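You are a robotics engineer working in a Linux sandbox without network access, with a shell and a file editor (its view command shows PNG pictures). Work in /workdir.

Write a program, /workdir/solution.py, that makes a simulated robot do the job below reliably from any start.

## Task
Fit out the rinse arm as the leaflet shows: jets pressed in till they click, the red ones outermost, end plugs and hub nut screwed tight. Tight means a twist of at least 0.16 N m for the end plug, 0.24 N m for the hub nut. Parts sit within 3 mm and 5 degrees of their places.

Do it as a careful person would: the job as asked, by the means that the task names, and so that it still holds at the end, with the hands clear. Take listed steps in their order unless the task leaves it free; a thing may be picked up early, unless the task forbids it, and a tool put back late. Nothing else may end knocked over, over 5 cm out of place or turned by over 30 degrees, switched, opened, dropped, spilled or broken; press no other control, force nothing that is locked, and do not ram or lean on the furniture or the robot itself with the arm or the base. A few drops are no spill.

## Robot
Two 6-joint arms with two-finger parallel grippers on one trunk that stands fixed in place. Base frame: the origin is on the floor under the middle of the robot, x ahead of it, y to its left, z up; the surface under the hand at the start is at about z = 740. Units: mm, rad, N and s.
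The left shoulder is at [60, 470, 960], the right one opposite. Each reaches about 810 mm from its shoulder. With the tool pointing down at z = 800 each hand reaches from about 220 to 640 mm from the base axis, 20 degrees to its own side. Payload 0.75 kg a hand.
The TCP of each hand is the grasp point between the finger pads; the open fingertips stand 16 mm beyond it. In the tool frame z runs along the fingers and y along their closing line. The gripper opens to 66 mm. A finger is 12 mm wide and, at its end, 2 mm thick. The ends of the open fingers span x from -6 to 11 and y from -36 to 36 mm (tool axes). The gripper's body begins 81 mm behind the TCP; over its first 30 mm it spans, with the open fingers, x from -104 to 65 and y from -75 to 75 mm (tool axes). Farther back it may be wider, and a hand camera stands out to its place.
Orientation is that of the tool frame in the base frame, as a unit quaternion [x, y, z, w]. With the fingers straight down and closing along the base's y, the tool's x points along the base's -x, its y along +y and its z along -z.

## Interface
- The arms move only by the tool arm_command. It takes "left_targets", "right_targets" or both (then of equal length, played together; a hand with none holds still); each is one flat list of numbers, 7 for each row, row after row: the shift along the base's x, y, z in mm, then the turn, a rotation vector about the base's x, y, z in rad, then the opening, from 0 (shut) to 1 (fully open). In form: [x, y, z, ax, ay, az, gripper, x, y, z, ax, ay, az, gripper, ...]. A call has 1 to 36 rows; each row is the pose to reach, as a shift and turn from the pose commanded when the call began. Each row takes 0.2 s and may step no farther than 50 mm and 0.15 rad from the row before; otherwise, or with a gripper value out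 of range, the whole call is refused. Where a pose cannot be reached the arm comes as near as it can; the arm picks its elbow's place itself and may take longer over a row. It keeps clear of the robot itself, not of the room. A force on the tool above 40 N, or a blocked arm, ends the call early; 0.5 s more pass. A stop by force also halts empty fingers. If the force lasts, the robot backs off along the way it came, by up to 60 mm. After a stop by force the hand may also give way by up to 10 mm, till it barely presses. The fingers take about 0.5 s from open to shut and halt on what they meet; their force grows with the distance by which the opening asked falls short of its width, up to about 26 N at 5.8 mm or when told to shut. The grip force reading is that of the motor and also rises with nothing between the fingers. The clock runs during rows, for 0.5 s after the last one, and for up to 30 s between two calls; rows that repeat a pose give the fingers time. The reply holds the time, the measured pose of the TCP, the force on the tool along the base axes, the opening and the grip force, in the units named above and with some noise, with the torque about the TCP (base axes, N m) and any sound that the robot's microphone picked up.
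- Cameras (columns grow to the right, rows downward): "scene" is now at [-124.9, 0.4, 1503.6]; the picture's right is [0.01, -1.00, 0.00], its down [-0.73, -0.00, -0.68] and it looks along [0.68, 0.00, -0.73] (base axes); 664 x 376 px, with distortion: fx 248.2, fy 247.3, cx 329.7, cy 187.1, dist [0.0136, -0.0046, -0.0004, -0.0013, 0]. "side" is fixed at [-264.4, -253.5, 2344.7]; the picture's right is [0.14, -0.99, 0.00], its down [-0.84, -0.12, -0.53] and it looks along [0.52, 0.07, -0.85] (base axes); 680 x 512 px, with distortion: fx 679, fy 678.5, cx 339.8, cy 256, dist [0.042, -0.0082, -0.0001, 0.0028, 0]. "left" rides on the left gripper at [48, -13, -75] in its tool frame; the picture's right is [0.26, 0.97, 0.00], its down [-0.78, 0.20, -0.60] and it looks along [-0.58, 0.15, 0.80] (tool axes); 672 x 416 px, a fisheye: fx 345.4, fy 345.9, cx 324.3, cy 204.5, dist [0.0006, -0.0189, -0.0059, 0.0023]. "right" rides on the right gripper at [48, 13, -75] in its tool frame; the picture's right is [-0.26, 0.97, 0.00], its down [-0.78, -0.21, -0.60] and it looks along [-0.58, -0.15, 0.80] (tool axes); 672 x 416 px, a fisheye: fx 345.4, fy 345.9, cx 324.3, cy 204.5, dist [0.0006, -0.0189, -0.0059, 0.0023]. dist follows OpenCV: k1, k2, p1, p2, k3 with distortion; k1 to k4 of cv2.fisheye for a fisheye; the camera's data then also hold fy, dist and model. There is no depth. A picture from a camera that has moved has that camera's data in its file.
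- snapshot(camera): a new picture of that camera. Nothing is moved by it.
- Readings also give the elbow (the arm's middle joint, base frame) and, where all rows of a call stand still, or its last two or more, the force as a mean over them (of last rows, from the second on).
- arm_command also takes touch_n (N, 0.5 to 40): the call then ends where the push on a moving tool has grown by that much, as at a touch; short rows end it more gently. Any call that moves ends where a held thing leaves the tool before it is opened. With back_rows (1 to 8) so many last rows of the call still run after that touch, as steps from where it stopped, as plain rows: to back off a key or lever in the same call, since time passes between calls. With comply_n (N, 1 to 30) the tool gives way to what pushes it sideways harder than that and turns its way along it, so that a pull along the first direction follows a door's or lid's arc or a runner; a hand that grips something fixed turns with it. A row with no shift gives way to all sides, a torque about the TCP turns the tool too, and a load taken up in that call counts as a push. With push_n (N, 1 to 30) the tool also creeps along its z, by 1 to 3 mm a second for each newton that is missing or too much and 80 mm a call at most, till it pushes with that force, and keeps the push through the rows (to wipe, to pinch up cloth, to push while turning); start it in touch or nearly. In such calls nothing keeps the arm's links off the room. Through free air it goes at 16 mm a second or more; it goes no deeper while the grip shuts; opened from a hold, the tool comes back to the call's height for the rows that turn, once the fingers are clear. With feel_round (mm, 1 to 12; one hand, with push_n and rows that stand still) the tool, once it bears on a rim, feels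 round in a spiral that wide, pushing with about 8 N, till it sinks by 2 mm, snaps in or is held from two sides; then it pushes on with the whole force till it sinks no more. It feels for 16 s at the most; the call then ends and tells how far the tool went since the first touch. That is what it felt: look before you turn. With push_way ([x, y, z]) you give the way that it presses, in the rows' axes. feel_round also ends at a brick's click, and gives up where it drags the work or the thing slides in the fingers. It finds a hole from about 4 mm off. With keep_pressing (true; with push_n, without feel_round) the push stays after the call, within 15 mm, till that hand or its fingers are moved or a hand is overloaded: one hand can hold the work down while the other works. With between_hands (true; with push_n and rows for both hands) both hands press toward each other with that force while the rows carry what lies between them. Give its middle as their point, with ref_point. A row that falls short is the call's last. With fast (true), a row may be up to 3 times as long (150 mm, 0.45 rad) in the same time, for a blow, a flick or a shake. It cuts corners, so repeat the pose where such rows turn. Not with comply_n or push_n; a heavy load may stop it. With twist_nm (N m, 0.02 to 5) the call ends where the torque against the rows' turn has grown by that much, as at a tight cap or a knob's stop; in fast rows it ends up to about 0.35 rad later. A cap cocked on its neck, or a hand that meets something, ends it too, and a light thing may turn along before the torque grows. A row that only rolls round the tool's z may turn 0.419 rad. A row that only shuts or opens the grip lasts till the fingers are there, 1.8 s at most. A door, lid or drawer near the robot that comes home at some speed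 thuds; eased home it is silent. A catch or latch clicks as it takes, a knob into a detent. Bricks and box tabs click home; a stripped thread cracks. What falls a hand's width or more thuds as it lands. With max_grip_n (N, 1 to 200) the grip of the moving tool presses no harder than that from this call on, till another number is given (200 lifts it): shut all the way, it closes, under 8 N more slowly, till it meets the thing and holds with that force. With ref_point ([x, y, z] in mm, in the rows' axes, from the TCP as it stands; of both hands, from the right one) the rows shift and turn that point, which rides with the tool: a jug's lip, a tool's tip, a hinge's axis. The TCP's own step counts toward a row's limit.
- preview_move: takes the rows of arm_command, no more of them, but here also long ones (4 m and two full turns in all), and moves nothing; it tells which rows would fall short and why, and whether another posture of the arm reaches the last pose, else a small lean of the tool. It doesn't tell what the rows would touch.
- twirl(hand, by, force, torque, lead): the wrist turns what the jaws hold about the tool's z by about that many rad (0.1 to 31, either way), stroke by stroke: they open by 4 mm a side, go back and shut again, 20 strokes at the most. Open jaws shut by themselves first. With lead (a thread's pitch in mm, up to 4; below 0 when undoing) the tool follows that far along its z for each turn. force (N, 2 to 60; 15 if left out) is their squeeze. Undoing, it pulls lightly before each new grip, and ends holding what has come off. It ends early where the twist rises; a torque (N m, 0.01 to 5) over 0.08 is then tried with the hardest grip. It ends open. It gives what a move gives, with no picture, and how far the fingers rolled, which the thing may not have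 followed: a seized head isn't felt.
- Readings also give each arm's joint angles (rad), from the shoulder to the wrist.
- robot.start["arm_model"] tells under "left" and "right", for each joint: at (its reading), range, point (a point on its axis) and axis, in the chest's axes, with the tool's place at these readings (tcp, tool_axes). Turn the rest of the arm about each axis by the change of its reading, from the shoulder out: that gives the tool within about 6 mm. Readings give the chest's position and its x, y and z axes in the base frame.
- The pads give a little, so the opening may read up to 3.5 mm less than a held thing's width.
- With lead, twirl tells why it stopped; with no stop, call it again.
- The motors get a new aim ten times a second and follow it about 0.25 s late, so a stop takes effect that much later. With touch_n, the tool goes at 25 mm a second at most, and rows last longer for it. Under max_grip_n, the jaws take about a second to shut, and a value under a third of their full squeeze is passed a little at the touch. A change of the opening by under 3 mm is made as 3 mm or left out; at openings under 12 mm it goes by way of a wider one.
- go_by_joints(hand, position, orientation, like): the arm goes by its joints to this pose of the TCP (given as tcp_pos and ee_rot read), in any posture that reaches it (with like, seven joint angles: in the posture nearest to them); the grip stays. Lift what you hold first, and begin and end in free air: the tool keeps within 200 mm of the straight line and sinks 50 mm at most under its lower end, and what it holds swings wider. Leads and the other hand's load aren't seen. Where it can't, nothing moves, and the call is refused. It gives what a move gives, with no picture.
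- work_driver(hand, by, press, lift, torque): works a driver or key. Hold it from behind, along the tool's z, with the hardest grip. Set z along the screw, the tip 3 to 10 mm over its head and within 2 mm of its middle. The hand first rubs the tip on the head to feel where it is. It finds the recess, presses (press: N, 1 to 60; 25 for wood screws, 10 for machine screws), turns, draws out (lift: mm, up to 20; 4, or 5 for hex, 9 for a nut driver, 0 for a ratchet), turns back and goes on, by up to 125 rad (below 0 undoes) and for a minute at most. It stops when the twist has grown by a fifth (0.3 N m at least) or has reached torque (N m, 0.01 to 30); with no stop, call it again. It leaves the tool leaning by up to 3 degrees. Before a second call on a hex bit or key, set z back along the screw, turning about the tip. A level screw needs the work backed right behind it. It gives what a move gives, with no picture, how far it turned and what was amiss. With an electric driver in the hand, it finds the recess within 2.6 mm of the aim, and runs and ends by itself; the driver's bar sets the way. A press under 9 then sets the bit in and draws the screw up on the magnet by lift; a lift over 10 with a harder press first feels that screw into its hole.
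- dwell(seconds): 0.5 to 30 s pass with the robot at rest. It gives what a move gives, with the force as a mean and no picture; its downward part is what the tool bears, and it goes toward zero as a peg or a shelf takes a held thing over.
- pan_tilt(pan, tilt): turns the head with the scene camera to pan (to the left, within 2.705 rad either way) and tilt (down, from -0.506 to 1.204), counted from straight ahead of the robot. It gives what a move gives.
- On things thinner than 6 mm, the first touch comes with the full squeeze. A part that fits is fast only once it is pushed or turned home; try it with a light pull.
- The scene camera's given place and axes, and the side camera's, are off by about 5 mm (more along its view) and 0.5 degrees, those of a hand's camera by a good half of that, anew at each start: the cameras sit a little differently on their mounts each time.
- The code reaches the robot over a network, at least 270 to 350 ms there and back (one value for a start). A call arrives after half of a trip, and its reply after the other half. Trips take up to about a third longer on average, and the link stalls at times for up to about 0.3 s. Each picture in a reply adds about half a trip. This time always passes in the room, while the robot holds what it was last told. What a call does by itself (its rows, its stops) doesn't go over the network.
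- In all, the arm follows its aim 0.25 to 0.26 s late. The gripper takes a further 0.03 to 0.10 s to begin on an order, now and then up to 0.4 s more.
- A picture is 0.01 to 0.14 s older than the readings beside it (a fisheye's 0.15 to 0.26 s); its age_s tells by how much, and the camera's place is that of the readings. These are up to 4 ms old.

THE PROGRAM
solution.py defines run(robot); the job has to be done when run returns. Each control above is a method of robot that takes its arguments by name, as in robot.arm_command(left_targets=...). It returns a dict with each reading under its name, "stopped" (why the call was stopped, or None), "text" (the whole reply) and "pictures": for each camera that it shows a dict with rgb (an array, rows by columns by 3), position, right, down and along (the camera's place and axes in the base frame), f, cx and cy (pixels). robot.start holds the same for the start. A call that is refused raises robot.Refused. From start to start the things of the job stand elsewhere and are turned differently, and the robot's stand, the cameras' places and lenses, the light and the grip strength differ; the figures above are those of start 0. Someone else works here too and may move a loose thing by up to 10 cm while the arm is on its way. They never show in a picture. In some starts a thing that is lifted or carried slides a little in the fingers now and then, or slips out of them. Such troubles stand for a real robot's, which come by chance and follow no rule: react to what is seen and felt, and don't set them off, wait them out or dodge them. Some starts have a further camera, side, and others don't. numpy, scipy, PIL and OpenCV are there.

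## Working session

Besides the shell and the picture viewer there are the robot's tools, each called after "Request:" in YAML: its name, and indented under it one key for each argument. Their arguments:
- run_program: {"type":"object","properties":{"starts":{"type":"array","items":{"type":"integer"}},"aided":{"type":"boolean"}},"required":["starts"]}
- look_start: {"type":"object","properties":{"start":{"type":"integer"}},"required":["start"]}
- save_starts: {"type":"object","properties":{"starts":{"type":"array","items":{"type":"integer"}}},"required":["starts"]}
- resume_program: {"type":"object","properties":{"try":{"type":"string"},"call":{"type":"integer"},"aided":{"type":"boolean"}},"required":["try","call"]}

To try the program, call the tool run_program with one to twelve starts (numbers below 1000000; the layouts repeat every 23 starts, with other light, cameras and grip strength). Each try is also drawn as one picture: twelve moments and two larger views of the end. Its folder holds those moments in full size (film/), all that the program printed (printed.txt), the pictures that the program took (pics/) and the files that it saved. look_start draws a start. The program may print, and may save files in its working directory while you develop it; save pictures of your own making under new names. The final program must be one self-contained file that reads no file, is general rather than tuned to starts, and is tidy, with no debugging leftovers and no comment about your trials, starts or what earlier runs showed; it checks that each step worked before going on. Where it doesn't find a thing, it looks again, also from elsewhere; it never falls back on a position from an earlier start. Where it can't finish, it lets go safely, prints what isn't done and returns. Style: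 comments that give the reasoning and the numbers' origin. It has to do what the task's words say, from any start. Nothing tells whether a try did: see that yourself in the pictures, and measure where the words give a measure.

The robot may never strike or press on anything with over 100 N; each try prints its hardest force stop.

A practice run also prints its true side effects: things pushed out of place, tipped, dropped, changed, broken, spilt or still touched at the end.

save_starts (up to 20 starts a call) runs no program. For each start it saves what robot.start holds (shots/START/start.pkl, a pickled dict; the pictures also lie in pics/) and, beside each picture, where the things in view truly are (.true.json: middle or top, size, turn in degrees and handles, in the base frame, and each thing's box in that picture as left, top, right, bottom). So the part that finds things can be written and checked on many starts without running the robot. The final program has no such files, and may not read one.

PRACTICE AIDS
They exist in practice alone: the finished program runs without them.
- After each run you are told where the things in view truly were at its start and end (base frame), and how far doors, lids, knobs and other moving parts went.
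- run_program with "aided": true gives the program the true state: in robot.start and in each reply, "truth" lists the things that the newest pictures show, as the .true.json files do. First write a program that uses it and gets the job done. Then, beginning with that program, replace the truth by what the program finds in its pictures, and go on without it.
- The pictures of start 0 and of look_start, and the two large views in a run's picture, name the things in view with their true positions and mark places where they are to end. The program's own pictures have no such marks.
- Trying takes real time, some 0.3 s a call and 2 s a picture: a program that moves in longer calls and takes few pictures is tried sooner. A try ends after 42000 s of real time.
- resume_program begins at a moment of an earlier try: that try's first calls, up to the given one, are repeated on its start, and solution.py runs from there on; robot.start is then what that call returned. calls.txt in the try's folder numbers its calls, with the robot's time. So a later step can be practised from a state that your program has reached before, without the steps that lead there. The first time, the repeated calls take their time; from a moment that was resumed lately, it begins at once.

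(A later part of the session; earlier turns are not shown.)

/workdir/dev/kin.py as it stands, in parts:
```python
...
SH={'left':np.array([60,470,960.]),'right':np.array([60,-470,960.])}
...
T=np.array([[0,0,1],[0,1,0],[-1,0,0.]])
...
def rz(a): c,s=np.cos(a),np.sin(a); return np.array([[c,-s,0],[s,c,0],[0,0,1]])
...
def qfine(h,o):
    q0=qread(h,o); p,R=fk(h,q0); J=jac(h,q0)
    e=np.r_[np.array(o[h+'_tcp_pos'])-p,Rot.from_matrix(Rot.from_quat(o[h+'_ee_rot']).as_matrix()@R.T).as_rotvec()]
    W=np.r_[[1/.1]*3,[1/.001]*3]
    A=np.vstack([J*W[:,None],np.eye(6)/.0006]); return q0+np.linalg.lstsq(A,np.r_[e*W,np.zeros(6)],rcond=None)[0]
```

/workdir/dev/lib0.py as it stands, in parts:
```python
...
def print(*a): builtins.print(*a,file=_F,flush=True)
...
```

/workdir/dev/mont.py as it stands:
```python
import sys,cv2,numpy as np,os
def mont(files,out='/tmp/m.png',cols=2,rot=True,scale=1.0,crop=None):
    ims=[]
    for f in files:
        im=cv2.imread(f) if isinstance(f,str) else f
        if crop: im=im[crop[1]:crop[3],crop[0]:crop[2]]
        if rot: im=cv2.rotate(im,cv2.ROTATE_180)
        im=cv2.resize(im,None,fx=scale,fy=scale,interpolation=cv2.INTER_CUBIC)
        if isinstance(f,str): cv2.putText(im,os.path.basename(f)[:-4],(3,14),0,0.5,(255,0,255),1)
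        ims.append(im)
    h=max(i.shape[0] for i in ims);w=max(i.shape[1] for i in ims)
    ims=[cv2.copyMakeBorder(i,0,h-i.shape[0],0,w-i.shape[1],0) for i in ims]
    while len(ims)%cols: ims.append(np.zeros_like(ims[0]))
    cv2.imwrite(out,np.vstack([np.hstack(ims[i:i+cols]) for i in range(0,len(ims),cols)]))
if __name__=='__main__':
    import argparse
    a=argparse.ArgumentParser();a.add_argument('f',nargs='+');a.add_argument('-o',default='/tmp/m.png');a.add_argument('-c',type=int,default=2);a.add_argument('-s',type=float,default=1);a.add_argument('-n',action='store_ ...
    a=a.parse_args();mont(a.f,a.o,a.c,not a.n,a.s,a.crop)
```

View /tmp/m.png

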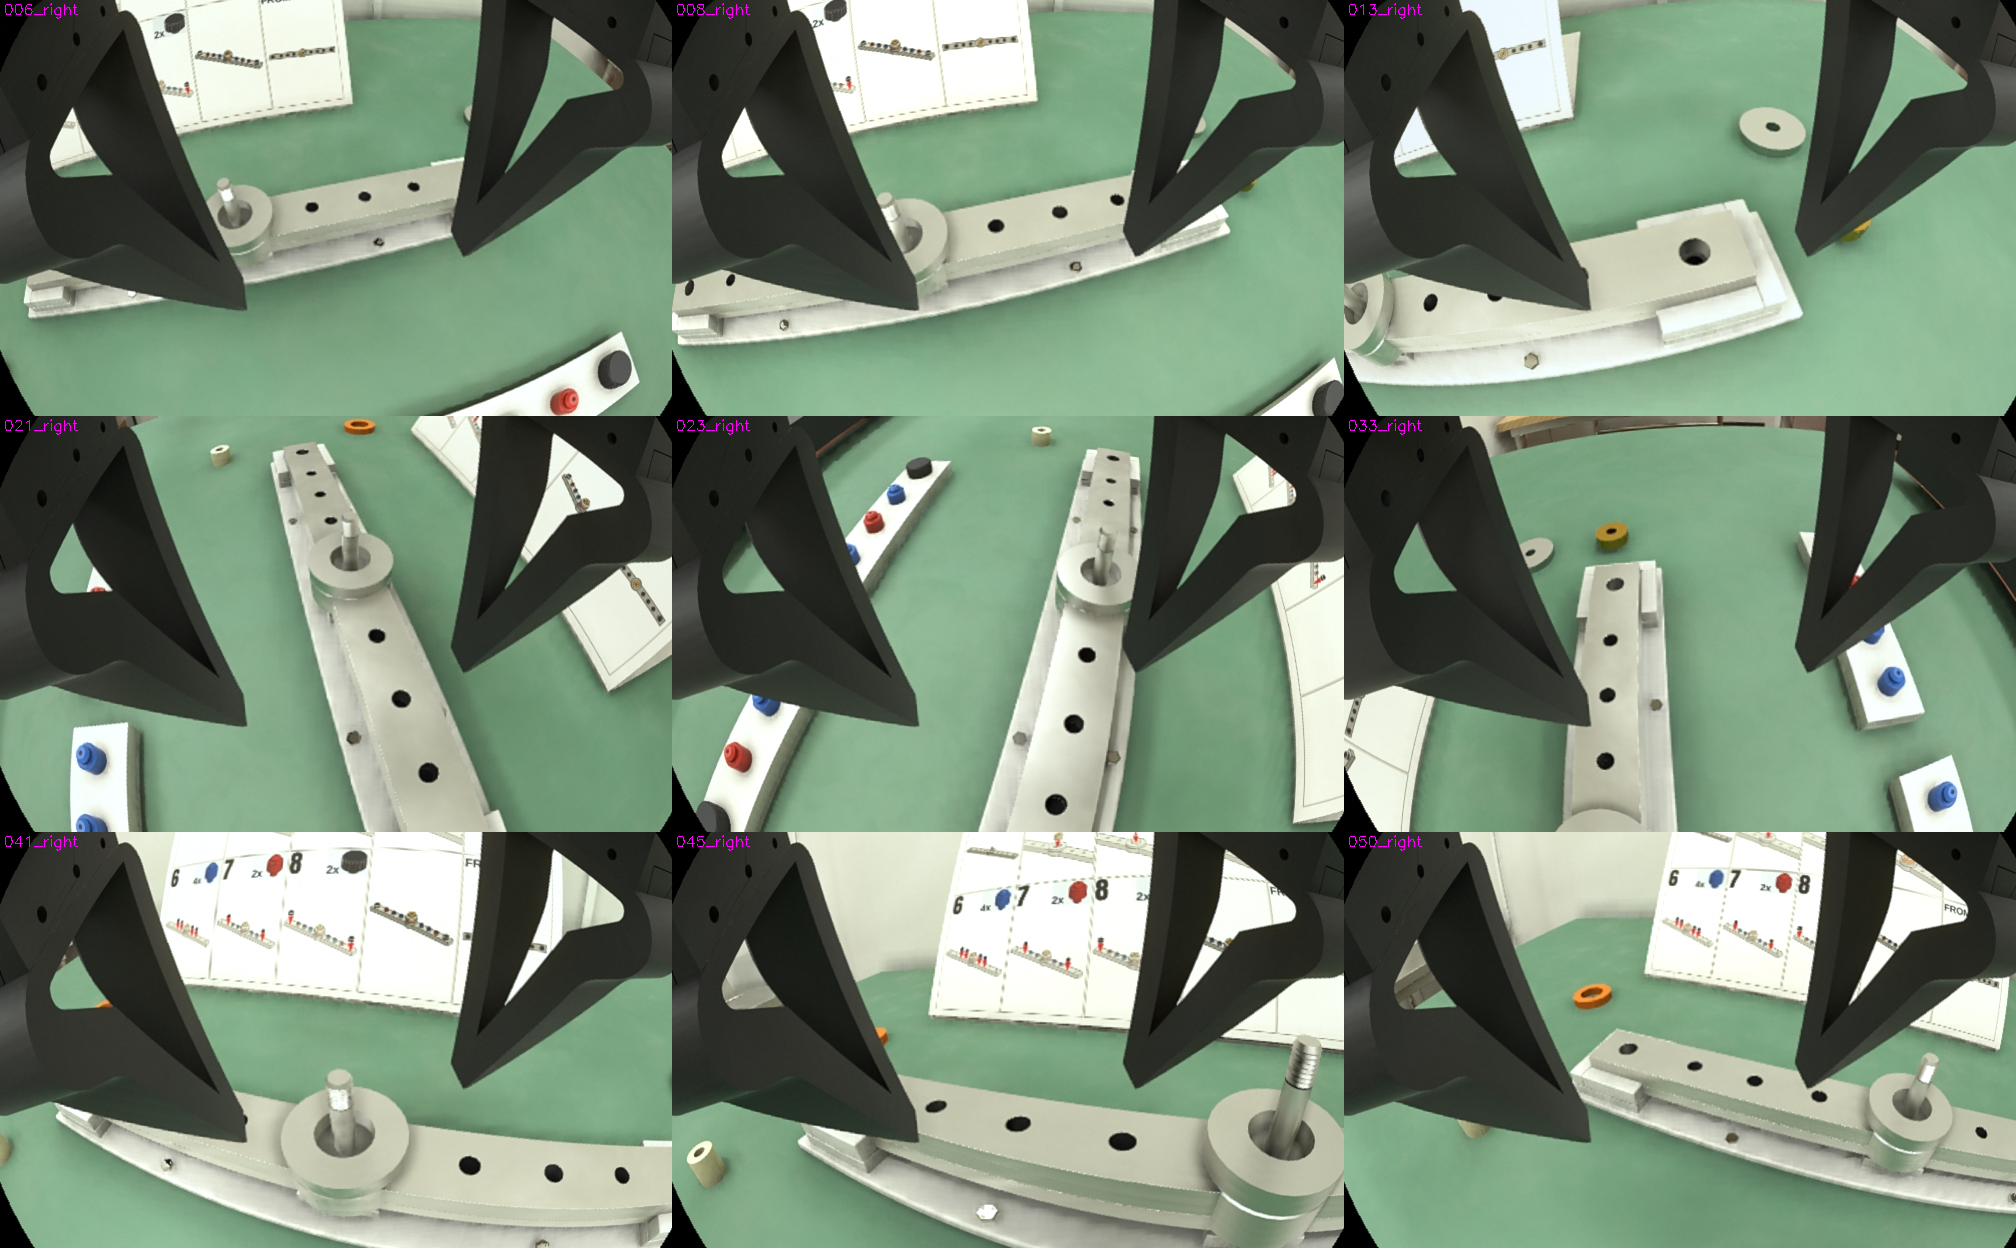

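View /tmp/m2.png

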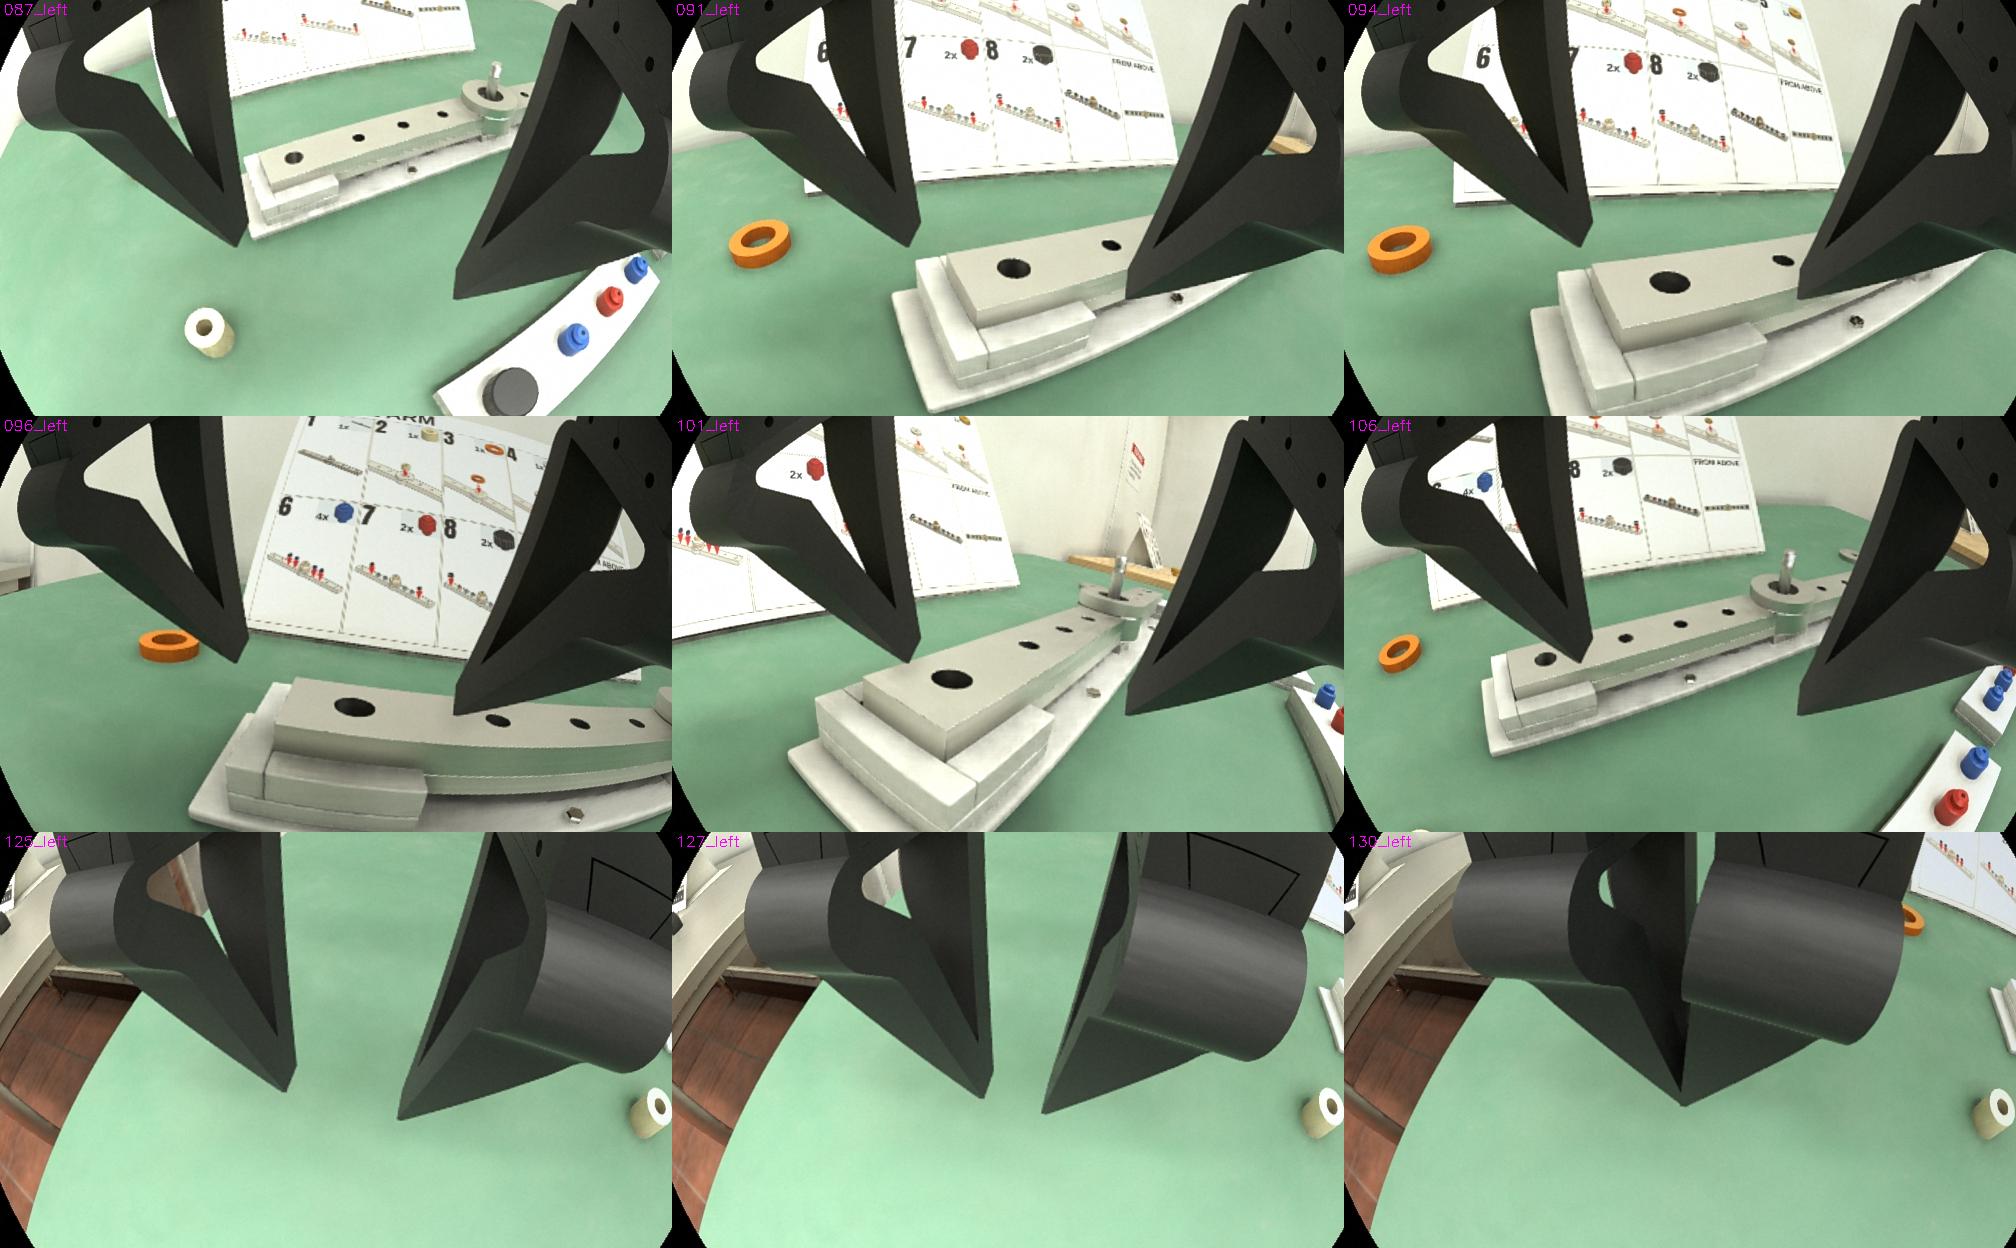

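```bash
cd /workdir; cat > dev/cam.py <<'EOF'
import numpy as np,cv2,pickle,sys
sys.path.insert(0,'/workdir/dev')
from kin import *
def proj(pic,P,C=None,R=None):
    C=pic['position'] if C is None else C
    R=np.array([pic['right'],pic['down'],pic['along']]).T if R is None else R
    X=(np.asarray(P,float)-C)@R; k=pic['dist']
    if pic['model']=='fisheye':
        r=np.hypot(X[...,0],X[...,1]); th=np.arctan2(r,X[...,2]); t2=th*th
        s=th*(1+t2*(k[0]+t2*(k[1]+t2*(k[2]+t2*k[3]))))/np.maximum(r,1e-9)
        x,y=X[...,0]*s,X[...,1]*s
    else:
        a,b=X[...,0]/X[...,2],X[...,1]/X[...,2]; r2=a*a+b*b; s=1+r2*(k[0]+r2*(k[1]+r2*k[4]))
        x=a*s+2*k[2]*a*b+k[3]*(r2+2*a*a); y=b*s+k[2]*(r2+2*b*b)+2*k[3]*a*b
    return np.stack([x*pic['f']+pic['cx'],y*pic['fy']+pic['cy']],-1)
def rays(pic,uv):
    uv=np.asarray(uv,float);x=(uv[...,0]-pic['cx'])/pic['f'];y=(uv[...,1]-pic['cy'])/pic['fy'];k=pic['dist']
    rd=np.maximum(np.hypot(x,y),1e-9);th=rd.copy()
    for i in range(8):
        t2=th*th;th=rd/(1+t2*(k[0]+t2*(k[1]+t2*(k[2]+t2*k[3]))))
    return np.stack([x/rd*np.sin(th),y/rd*np.sin(th),np.cos(th)],-1)
def camR(pic):
    u,_,v=np.linalg.svd(np.array([pic['right'],pic['down'],pic['along']]).T);return u@v
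def shots(run):
    L=pickle.load(open(f'/workdir/runs/{run}/log.pkl','rb'));out=[];last=None;prev=None
    for i,(n,k,o,c) in enumerate(L):
        if 'left_tcp_pos' in o: prev=last;last=o
        if n=='snapshot' and k['camera'] in SH:
            h=k['camera'];out.append(dict(i=i,h=h,pic=o['pictures'][h],o=last,prev=prev,q=qfine(h,last),cmd=c[h],truth=o.get('truth')))
    return out
def circ(c,r,n=40):
    a=np.linspace(0,2*np.pi,n,endpoint=False);return np.array(c)+r*np.stack([np.cos(a),np.sin(a),0*a],-1)
def draw(im,uv,col=(0,0,255),s=1):
    for p in np.reshape(uv,(-1,2)):
        if np.all(np.abs(p)<5000): cv2.circle(im,(int((p[0]+.5)*s*16-8),int((p[1]+.5)*s*16-8)),12,col,-1,cv2.LINE_AA,4)
EOF
python3 -c "
import sys;sys.path.insert(0,'dev')
from cam import *
from mont import mont
S=shots('005_start0');ims=[]
for i in [1,4,7,12,15,17,33,36,41]:
    s=S[i];im=s['pic']['rgb'][:,:,::-1].copy()
    for y in [55,95,135,190]:
        for sg in(1,-1): draw(im,proj(s['pic'],circ([585,-150+sg*y,776],5,12)))
    draw(im,proj(s['pic'],circ([585,-150,786],27)));draw(im,proj(s['pic'],circ([585,-150,816],5,12)))
    for t in s['truth']:
        if t['size'][0]<60: draw(im,proj(s['pic'],circ(t['centre'][:2]+[t['foot_top_z'][1]],t['size'][0]/2,16)),(255,0,0))
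    ims.append(im)
mont(ims,cols=3,scale=0.9)
"
```

```text
(no output)
```

View /tmp/m.png

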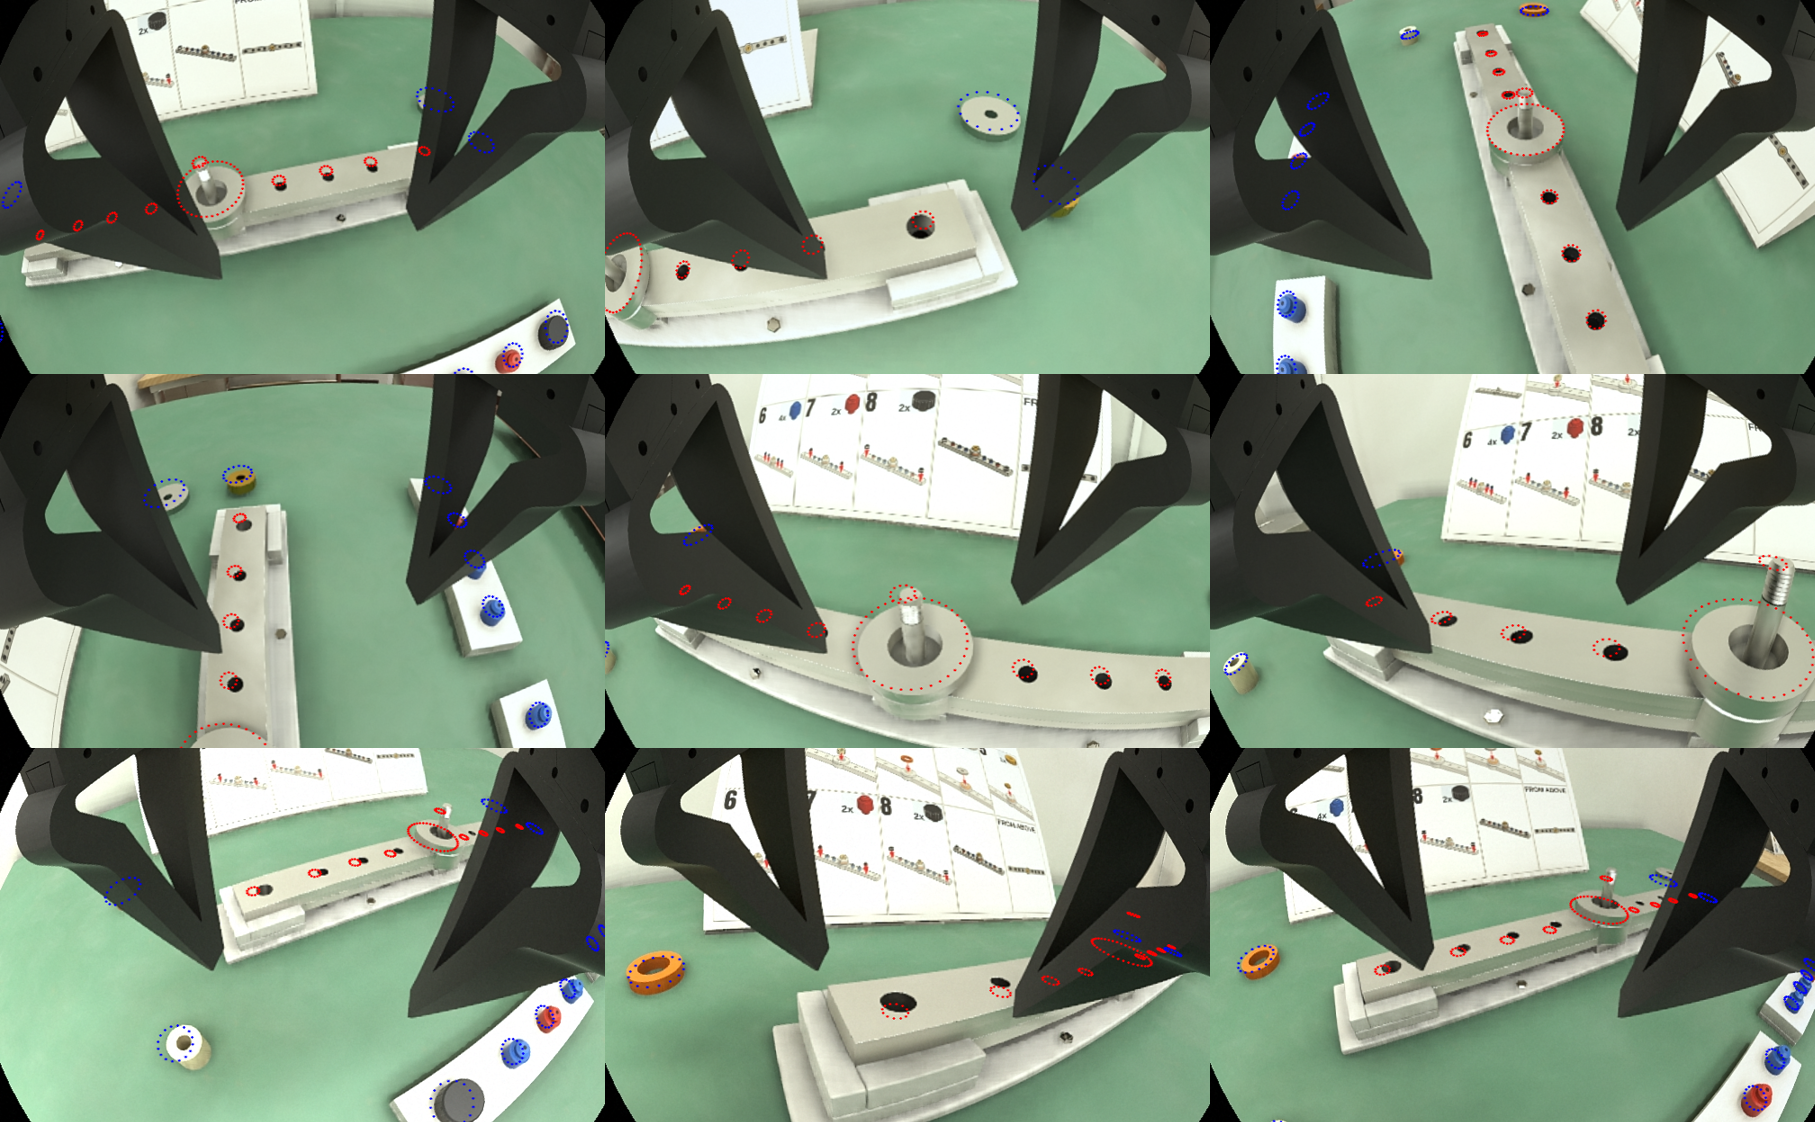

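```bash
cd /workdir; cat > dev/ba.py <<'EOF'
from cam import *
from mont import mont
import scipy.ndimage as ndi
np.set_printoptions(precision=2,suppress=True,linewidth=200)
G0=dict(ax=585,ay=-150,ayaw=0,zt=776,y1=55,y2=95,y3=135,y4=190,rj=4.8,rp=6.5,w=18,zh=786,rh=27,rb=12.7,rs=4.8,zs=816,px=585,py=-150,pw=36,pl=232,pz=744)
def line(a,b,n):
    a=np.array(a,float);b=np.array(b,float);t=(np.arange(n)+.5)/n
    return a+t[:,None]*(b-a),np.tile((b-a)/np.linalg.norm(b-a),(n,1))
def circle(c,r,n):
    a=np.linspace(0,2*np.pi,n,endpoint=False);return np.array(c)+r*np.stack([np.cos(a),np.sin(a),0*a],-1),np.stack([-np.sin(a),np.cos(a),0*a],-1)
def model(g,things):
    F=[]
    for sg in(1,-1):
        for k in('y1','y2','y3'): F.append(('hole',*circle([0,sg*g[k],g['zt']],g['rj'],16)))
        F.append(('hole',*circle([0,sg*g['y4'],g['zt']],g['rp'],16)))
        F.append(('bar',*line([g['w'],sg*35,g['zt']],[g['w'],sg*160,g['zt']],14)))
    F.append(('hub',*circle([0,0,g['zh']],g['rh'],40)))
    F.append(('hole',*circle([0,0,g['zh']],g['rb'],24)))
    Rz=rz(g['ayaw']/100);F=[(n,P@Rz.T+[g['ax'],g['ay'],0],T@Rz.T) for n,P,T in F]
    for i,t in enumerate(things):
        c=[g[f'x{i}_'],g[f'y{i}_'],t['foot_top_z'][1]]
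        if 'rack' in t['name']:
            Rz=rz(np.radians(t['yaw'])+g[f'a{i}_']/100);cs=np.array([[100,25,0],[-100,25,0],[-100,-25,0],[100,-25,0]])@Rz.T+c
            for j in range(4): F.append(('rack',*line(cs[j],cs[(j+1)%4],[24,8][j%2])))
        else: F.append(('top',*circle(c,g[f'r{i}_'],24)))
    return np.concatenate([[n]*len(P) for n,P,T in F]),np.vstack([f[1] for f in F]),np.vstack([f[2] for f in F])
def pose(s,x): return s['pic']['position']+x[:3],Rot.from_rotvec(x[3:]/100).as_matrix()@camR(s['pic'])
def fingermask(S):
    m=np.max([cv2.GaussianBlur(s['pic']['rgb'],(0,0),1).max(2) for s in S],0)<0
    st=np.array([cv2.GaussianBlur(s['pic']['rgb'],(0,0),1).max(2) for s in S if s['o'][s['h']+'_finger_gap']>65])
    m=np.percentile(st,85,0)<85
    m=cv2.morphologyEx(m.astype(np.uint8),cv2.MORPH_CLOSE,np.ones((15,15)))
    return cv2.dilate(m,np.ones((9,9)))>0
def measure(s,x,g,things,rng):
    C,R=pose(s,x);nm,P,T=model(g,things);pic=s['pic']
    uv=proj(pic,P,C,R);d=proj(pic,P+T*.1,C,R)-uv;d/=np.linalg.norm(d,axis=1)[:,None];n=np.stack([-d[:,1],d[:,0]],1)
    out=np.cross(T,[0,0,1]);o2=proj(pic,P+out*.1,C,R)-uv;n*=np.sign((o2*n).sum(1))[:,None]
    ok=(uv[:,0]>8)&(uv[:,0]<663)&(uv[:,1]>8)&(uv[:,1]<407)&(((P-C)@R[:,2])/np.linalg.norm(P-C,axis=1)>0.5)
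    far=((C-P)*out).sum(1)<0
    ok&=~np.isin(nm,['rack','top','bar'])|far|(nm=='bar')
    ok&=np.linalg.norm(P-C,axis=1)<450
    ui=np.clip(uv,0,[671,415]).astype(int);ok&=~s['mask'][ui[:,1],ui[:,0]]
    t=np.arange(-rng-1,rng+1.01,.25);M=(uv[:,None]+t[None,:,None]*n[:,None]).astype(np.float32)
    pr=cv2.remap(s['im'],M[...,0],M[...,1],cv2.INTER_CUBIC,borderMode=cv2.BORDER_REPLICATE)
    gr=ndi.gaussian_filter1d(pr,2.5,axis=1,order=1)*4
    gm=np.linalg.norm(gr,axis=2);gm[nm=='hole']=np.maximum(gr[nm=='hole'].sum(2),0)/1.7
    w=np.exp(-.5*(t/rng)**2);j=np.argmax(gm*w,1);ok&=(j>3)&(j<len(t)-4);j=np.clip(j,1,len(t)-2);i=np.arange(len(j))
    a,b,c=gm[i,j-1],gm[i,j],gm[i,j+1];off=t[j]+.25*np.clip(.5*(a-c)/np.minimum(a-2*b+c,-1e-6),-1,1);ok&=b>12
    return ok,(uv+off[:,None]*n)[ok],n[ok]
def resid(s,x,g,things,m):
    C,R=pose(s,x);nm,P,T=model(g,things);return ((proj(s['pic'],P[m[0]],C,R)-m[1])*m[2]).sum(1)
def holes(s):
    gray=s['im'].mean(2);bg=cv2.morphologyEx(gray,cv2.MORPH_CLOSE,np.ones((45,45)))
    n,l,st,ce=cv2.connectedComponentsWithStats((gray<.45*bg).astype(np.uint8));out=[]
    for i in range(1,n):
        if 8<st[i,4]<1500 and not s['mask'][l==i].any():
            ring=cv2.dilate((l==i).astype(np.uint8),np.ones((7,7)))-cv2.dilate((l==i).astype(np.uint8),np.ones((5,5)))
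            c=s['im'][ring>0].mean(0)
            if c.min()>.75*c.max(): out.append(ce[i])
    return np.array(out).reshape(-1,2)
def solve(run,fixed=(),G0=G0):
    S=shots(run);things={}
    for s in S:
        for t in s['truth']:
            if t['name'] in('hub seal','hub cover','hub nut','bearing bush') or 'rack' in t['name']: things[t['name']]=t
    things=list(things.values());g=dict(G0)
    for k in('rs','zs','px','py','pw','pl','pz'):g.pop(k)
    for i,t in enumerate(things):
        g[f'x{i}_'],g[f'y{i}_']=t['centre'][:2]
        if 'rack' in t['name']: g[f'a{i}_']=0
        else: g[f'r{i}_']=t['size'][0]/2
    g0=dict(g);keys=[k for k in g if k not in fixed];sig=np.array([.4 if k.endswith('_') else .5 if k in('ax','ay') else .3 if k=='ayaw' else 3 for k in keys])
    for h in SH:
        Sh=[s for s in S if s['h']==h];m=fingermask(Sh)
        for s in Sh:s['mask']=m;s['im']=s['pic']['rgb'].astype(np.float32)
    S=[s for s in S if s['o'][s['h']+'_finger_gap']>65];keep=[]
    H=np.array([[585,-150+sg*g[k],g['zt']] for sg in(1,-1) for k in('y1','y2','y3','y4')])
    from scipy.optimize import least_squares
    for s in S:
        d=holes(s);best=(0,None)
        if len(d)<2: continue
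        uv=proj(s['pic'],H)
        for a in uv:
            for b in d:
                if np.linalg.norm(a-b)<40:
                    D=np.linalg.norm((uv+b-a)[:,None]-d[None],axis=2);sc=np.exp(-(D.min(1)/7)**2).sum()-np.linalg.norm(a-b)/40
                    if sc>best[0]: best=(sc,D)
        if best[0]<1.2: continue
        i=np.where(best[1].min(1)<12)[0];j=best[1].argmin(1)[i]
        s['x']=least_squares(lambda x:np.r_[(proj(s['pic'],H[i],*pose(s,x))-d[j]).ravel(),x/[4,4,4,3,3,3]],np.zeros(6),loss='soft_l1').x;keep.append(s)
    S=keep
    for it,rng in enumerate([8,6,5,4,4,3,3,2.5,2,2,2,2]):
        ng=len(keys);A=np.zeros((ng+6*len(S),)*2);b=np.zeros(len(A));allr=[]
        A[:ng,:ng]=np.diag(1/sig**2)*(1 if it>1 else 1e4);b[:ng]=-np.array([g[k]-g0[k] for k in keys])/sig**2
        Ps=[model({**g,k:g[k]+.01},things)[1] for k in keys]
        for n,s in enumerate(S):
            m=s['m']=measure(s,s['x'],g,things,rng);r=resid(s,s['x'],g,things,m);C,R=pose(s,s['x'])
            J=np.array([(((proj(s['pic'],P[m[0]],C,R)-m[1])*m[2]).sum(1)-r)/.01 for P in Ps]+[(resid(s,s['x']+e*.01,g,things,m)-r)/.01 for e in np.eye(6)]).T
            w=1/(1+(r/(rng/6))**2)**2/.35**2;idx=np.r_[np.arange(ng),ng+6*n+np.arange(6)];Hh=J.T@(J*w[:,None])
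            A[np.ix_(idx,idx)]+=Hh;b[idx]-=J.T@(w*r);s['H']=Hh[ng:,ng:]
            ii=idx[ng:];A[ii,ii]+=1/8**2;b[ii]-=s['x']/8**2;allr.append(r)
        dx=np.linalg.solve(A,b)
        for k,d in zip(keys,dx):g[k]+=d
        for n,s in enumerate(S):s['x']=s['x']+dx[ng+6*n:ng+6*n+6]
    print('med',np.median(np.abs(np.concatenate(allr))));print({k:round(float(v),2) for k,v in g.items() if not k.endswith('_') or k[0]=='r'})
    return S,g,things
if __name__=='__main__':
    for run in sys.argv[1:]:
        S,g,things=solve(run);ims=[]
        for s in S:
            sd=np.sqrt(np.diag(np.linalg.inv(s['H']+np.eye(6)/64)))
            print(s['h'][0],s['i'],s['m'][0].sum(),s['x'],sd.max().round(2))
            im=s['pic']['rgb'][:,:,::-1].copy();draw(im,proj(s['pic'],model(g,things)[1][s['m'][0]],*pose(s,s['x'])));ims.append(im)
        mont(ims[::4],cols=3,scale=.9)
        pickle.dump(([{k:s[k] for k in('h','i','q','x','H','cmd','o','prev')}|{'C':pose(s,s['x'])[0],'R':pose(s,s['x'])[1]} for s in S],g),open(f'/workdir/dev/ba_{run}.pkl','wb'))
EOF
cd dev; time python3 ba.py 005_start3 005_start0
```

```text
med 0.15016178786753695
{'ax': 585.16, 'ay': -149.98, 'ayaw': 0.02, 'zt': 774.14, 'y1': 54.99, 'y2': 94.97, 'y3': 134.98, 'y4': 186.97, 'rj': 4.71, 'rp': 6.75, 'w': 18.05, 'zh': 784.27, 'rh': 26.97, 'rb': 12.84, 'r0_': 12.56, 'r1_': 22.04, 'r2_': 25.05, 'r3_': 15.97}
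r 3 196 [-0.48  3.15 -0.37  1.76 -2.33 -0.67] 0.3
r 5 128 [-0.09  3.6  -0.15  1.48 -2.26 -0.84] 0.56
r 7 130 [-0.31  3.7  -0.59  1.38 -2.44 -0.86] 0.23
r 9 126 [-0.44  3.08 -0.7   0.88 -2.76 -0.86] 0.3
r 13 86 [-0.92  3.85 -1.32  0.8  -2.81 -0.93] 0.37
r 15 202 [-2.23  4.34 -1.29  1.27 -2.78 -0.8 ] 0.41
r 17 180 [-1.36  3.59  0.06  1.27 -1.58 -0.66] 0.41
r 19 185 [-2.    2.93  0.26  1.47 -1.45 -0.69] 0.24
r 21 207 [-2.61  4.09 -1.    1.23 -2.99 -0.85] 0.41
r 23 148 [-0.4   3.23 -0.82  1.05 -2.67 -0.86] 0.27
r 25 121 [-0.04  1.09  0.1   1.24 -2.55 -0.68] 0.24
r 27 122 [-1.3   0.11  1.45  1.69 -2.27 -0.67] 0.25
r 29 174 [-0.07  2.37  0.    1.4  -2.48 -0.74] 0.18
r 31 127 [-0.82  4.32  1.1   1.75 -2.11 -0.79] 0.32
r 33 130 [-1.64  4.81  0.45  1.69 -2.69 -0.98] 0.34
r 35 125 [-1.87  4.43  2.3   2.12 -2.1  -0.9 ] 0.19
r 37 123 [-2.43  4.44  2.54  2.34 -1.94 -1.01] 0.13
r 41 192 [-2.67  4.99  1.72  2.33 -2.01 -0.98] 0.18
r 47 156 [-0.6   3.01 -1.66  1.37 -2.75 -0.84] 0.43
r 49 102 [-1.48  4.01  0.57  2.64 -1.97 -0.  ] 1.04
r 51 117 [-1.2   3.11 -1.87  0.15 -3.27 -0.83] 0.46
l 68 148 [-2.18 -5.84  0.74  5.75 -5.96  0.28] 0.35
l 70 203 [-3.16 -6.39  1.63  5.69 -5.72  0.25] 0.2
l 72 90 [-4.85 -7.14  1.54  5.46 -4.52 -0.72] 0.28
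l 82 158 [-1.72 -6.56 -8.09  3.11 -4.52 -6.42] 0.43
l 84 87 [-6.23 -7.78  1.08  4.05 -2.9  -2.47] 0.37
l 86 175 [-3.66 -5.63  1.91  4.55 -4.29 -0.9 ] 0.52
l 88 241 [-2.4  -5.48  2.78  4.63 -5.42  1.06] 0.27
l 90 128 [-2.3  -6.17  0.06  5.75 -6.12 -0.37] 0.34
l 92 133 [-2.04 -5.95  4.04  6.94 -4.64 -0.78] 0.26
l 94 90 [ 3.25 -2.32  4.76  5.09 -1.92 -1.36] 0.44
med 0.14121416956185323
{'ax': 584.97, 'ay': -149.62, 'ayaw': 0.05, 'zt': 774.22, 'y1': 54.96, 'y2': 94.92, 'y3': 134.87, 'y4': 186.87, 'rj': 4.72, 'rp': 6.78, 'w': 18.08, 'zh': 784.34, 'rh': 26.98, 'rb': 12.83, 'r0_': 12.6, 'r1_': 21.97, 'r2_': 25.01, 'r3_': 15.92}
r 3 198 [ 1.33  5.09 -2.4  -1.72 -1.96 -0.26] 0.28
r 5 124 [ 1.04  4.86 -2.67 -1.85 -1.81 -0.11] 0.53
r 7 118 [-0.13  4.4  -3.31 -1.75 -2.43 -0.16] 0.62
r 9 120 [ 0.54  4.1  -2.28 -1.89 -1.8  -0.07] 0.25
r 11 76 [ 0.52  4.04 -1.94 -1.9  -1.53  0.07] 0.23
r 13 93 [ 0.34  4.55 -1.36 -1.88 -1.14 -0.09] 0.35
r 15 219 [-1.86  4.45 -1.24 -1.78 -1.79 -0.09] 0.14
r 17 199 [-2.65  3.72 -0.74 -1.63 -1.8  -0.14] 0.19
r 19 201 [-1.64  2.86 -0.23 -1.62 -0.83 -0.1 ] 0.24
r 21 232 [-1.82  4.83 -1.06 -1.74 -1.81 -0.24] 0.14
r 23 124 [ 0.49  4.64 -2.64 -1.99 -1.91 -0.2 ] 0.39
r 25 142 [ 1.4   3.02 -2.6  -1.96 -1.66 -0.06] 0.16
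r 27 126 [ 0.95  1.58 -2.34 -1.88 -1.75 -0.24] 0.26
r 29 175 [ 1.28  3.83 -2.95 -1.87 -1.76 -0.27] 0.14
r 31 128 [-0.11  4.93 -1.45 -1.35 -1.51 -0.07] 0.32
r 33 123 [-0.38  4.88 -1.53 -1.23 -1.67 -0.04] 0.31
r 35 104 [-0.39  3.8  -1.12 -0.74 -1.48  0.39] 0.24
r 37 126 [-1.18  4.7  -1.17 -0.82 -1.52 -0.03] 0.15
r 39 99 [-1.63  4.8  -1.23 -0.48 -1.47  0.39] 0.16
r 41 168 [-1.18  4.65 -1.51 -0.86 -1.72 -0.12] 0.24
r 43 151 [-1.38  4.76 -2.99 -1.29 -2.38 -0.29] 0.22
r 45 212 [ 0.87  3.58 -2.63 -1.39 -1.9   0.3 ] 0.31
r 47 151 [ 1.34  3.35 -2.63 -1.47 -1.87  0.5 ] 0.28
r 49 137 [ 1.45  4.06 -1.06 -0.67 -1.72  0.87] 0.34
r 51 155 [ 0.29  3.58 -1.96 -1.7  -1.32  0.28] 0.24
l 68 165 [ 0.23 -1.61 -2.44  3.66 -1.42  1.31] 0.39
l 70 204 [-0.13 -1.82 -2.25  3.49 -1.16  1.29] 0.23
l 72 72 [-4.68 -5.01 -2.79  4.49 -1.84  2.15] 0.62
l 74 53 [ 0.62 -3.09 -3.77  2.58  0.74  0.27] 0.32
l 76 49 [-2.26 -5.24 -4.42  3.55 -0.87  1.49] 0.35
l 78 87 [ 2.66 -4.03 -4.24  2.17 -1.75  1.11] 0.32
l 80 48 [-3.1  -5.25 -4.45  3.1  -0.02  1.76] 0.39
l 82 181 [-1.37 -2.96 -4.98  2.    1.6  -1.32] 0.31
l 84 73 [ 1.06 -2.15 -5.09  2.17  0.6  -0.24] 0.18
l 86 198 [ 1.74 -0.38 -4.05  2.59 -0.1   0.47] 0.22
l 88 239 [ 0.28 -0.35 -3.08  3.1  -1.22  1.68] 0.22
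l 90 96 [ 0.52 -0.51 -2.75  3.6  -1.48  0.85] 0.62
l 92 112 [ 1.5  -0.32 -0.55  3.51  0.14  0.88] 0.33
l 94 100 [ 2.98  0.14 -0.48  3.45  0.59  0.8 ] 0.21
real	0m14.222s
user	0m13.507s
sys	0m0.663s
```

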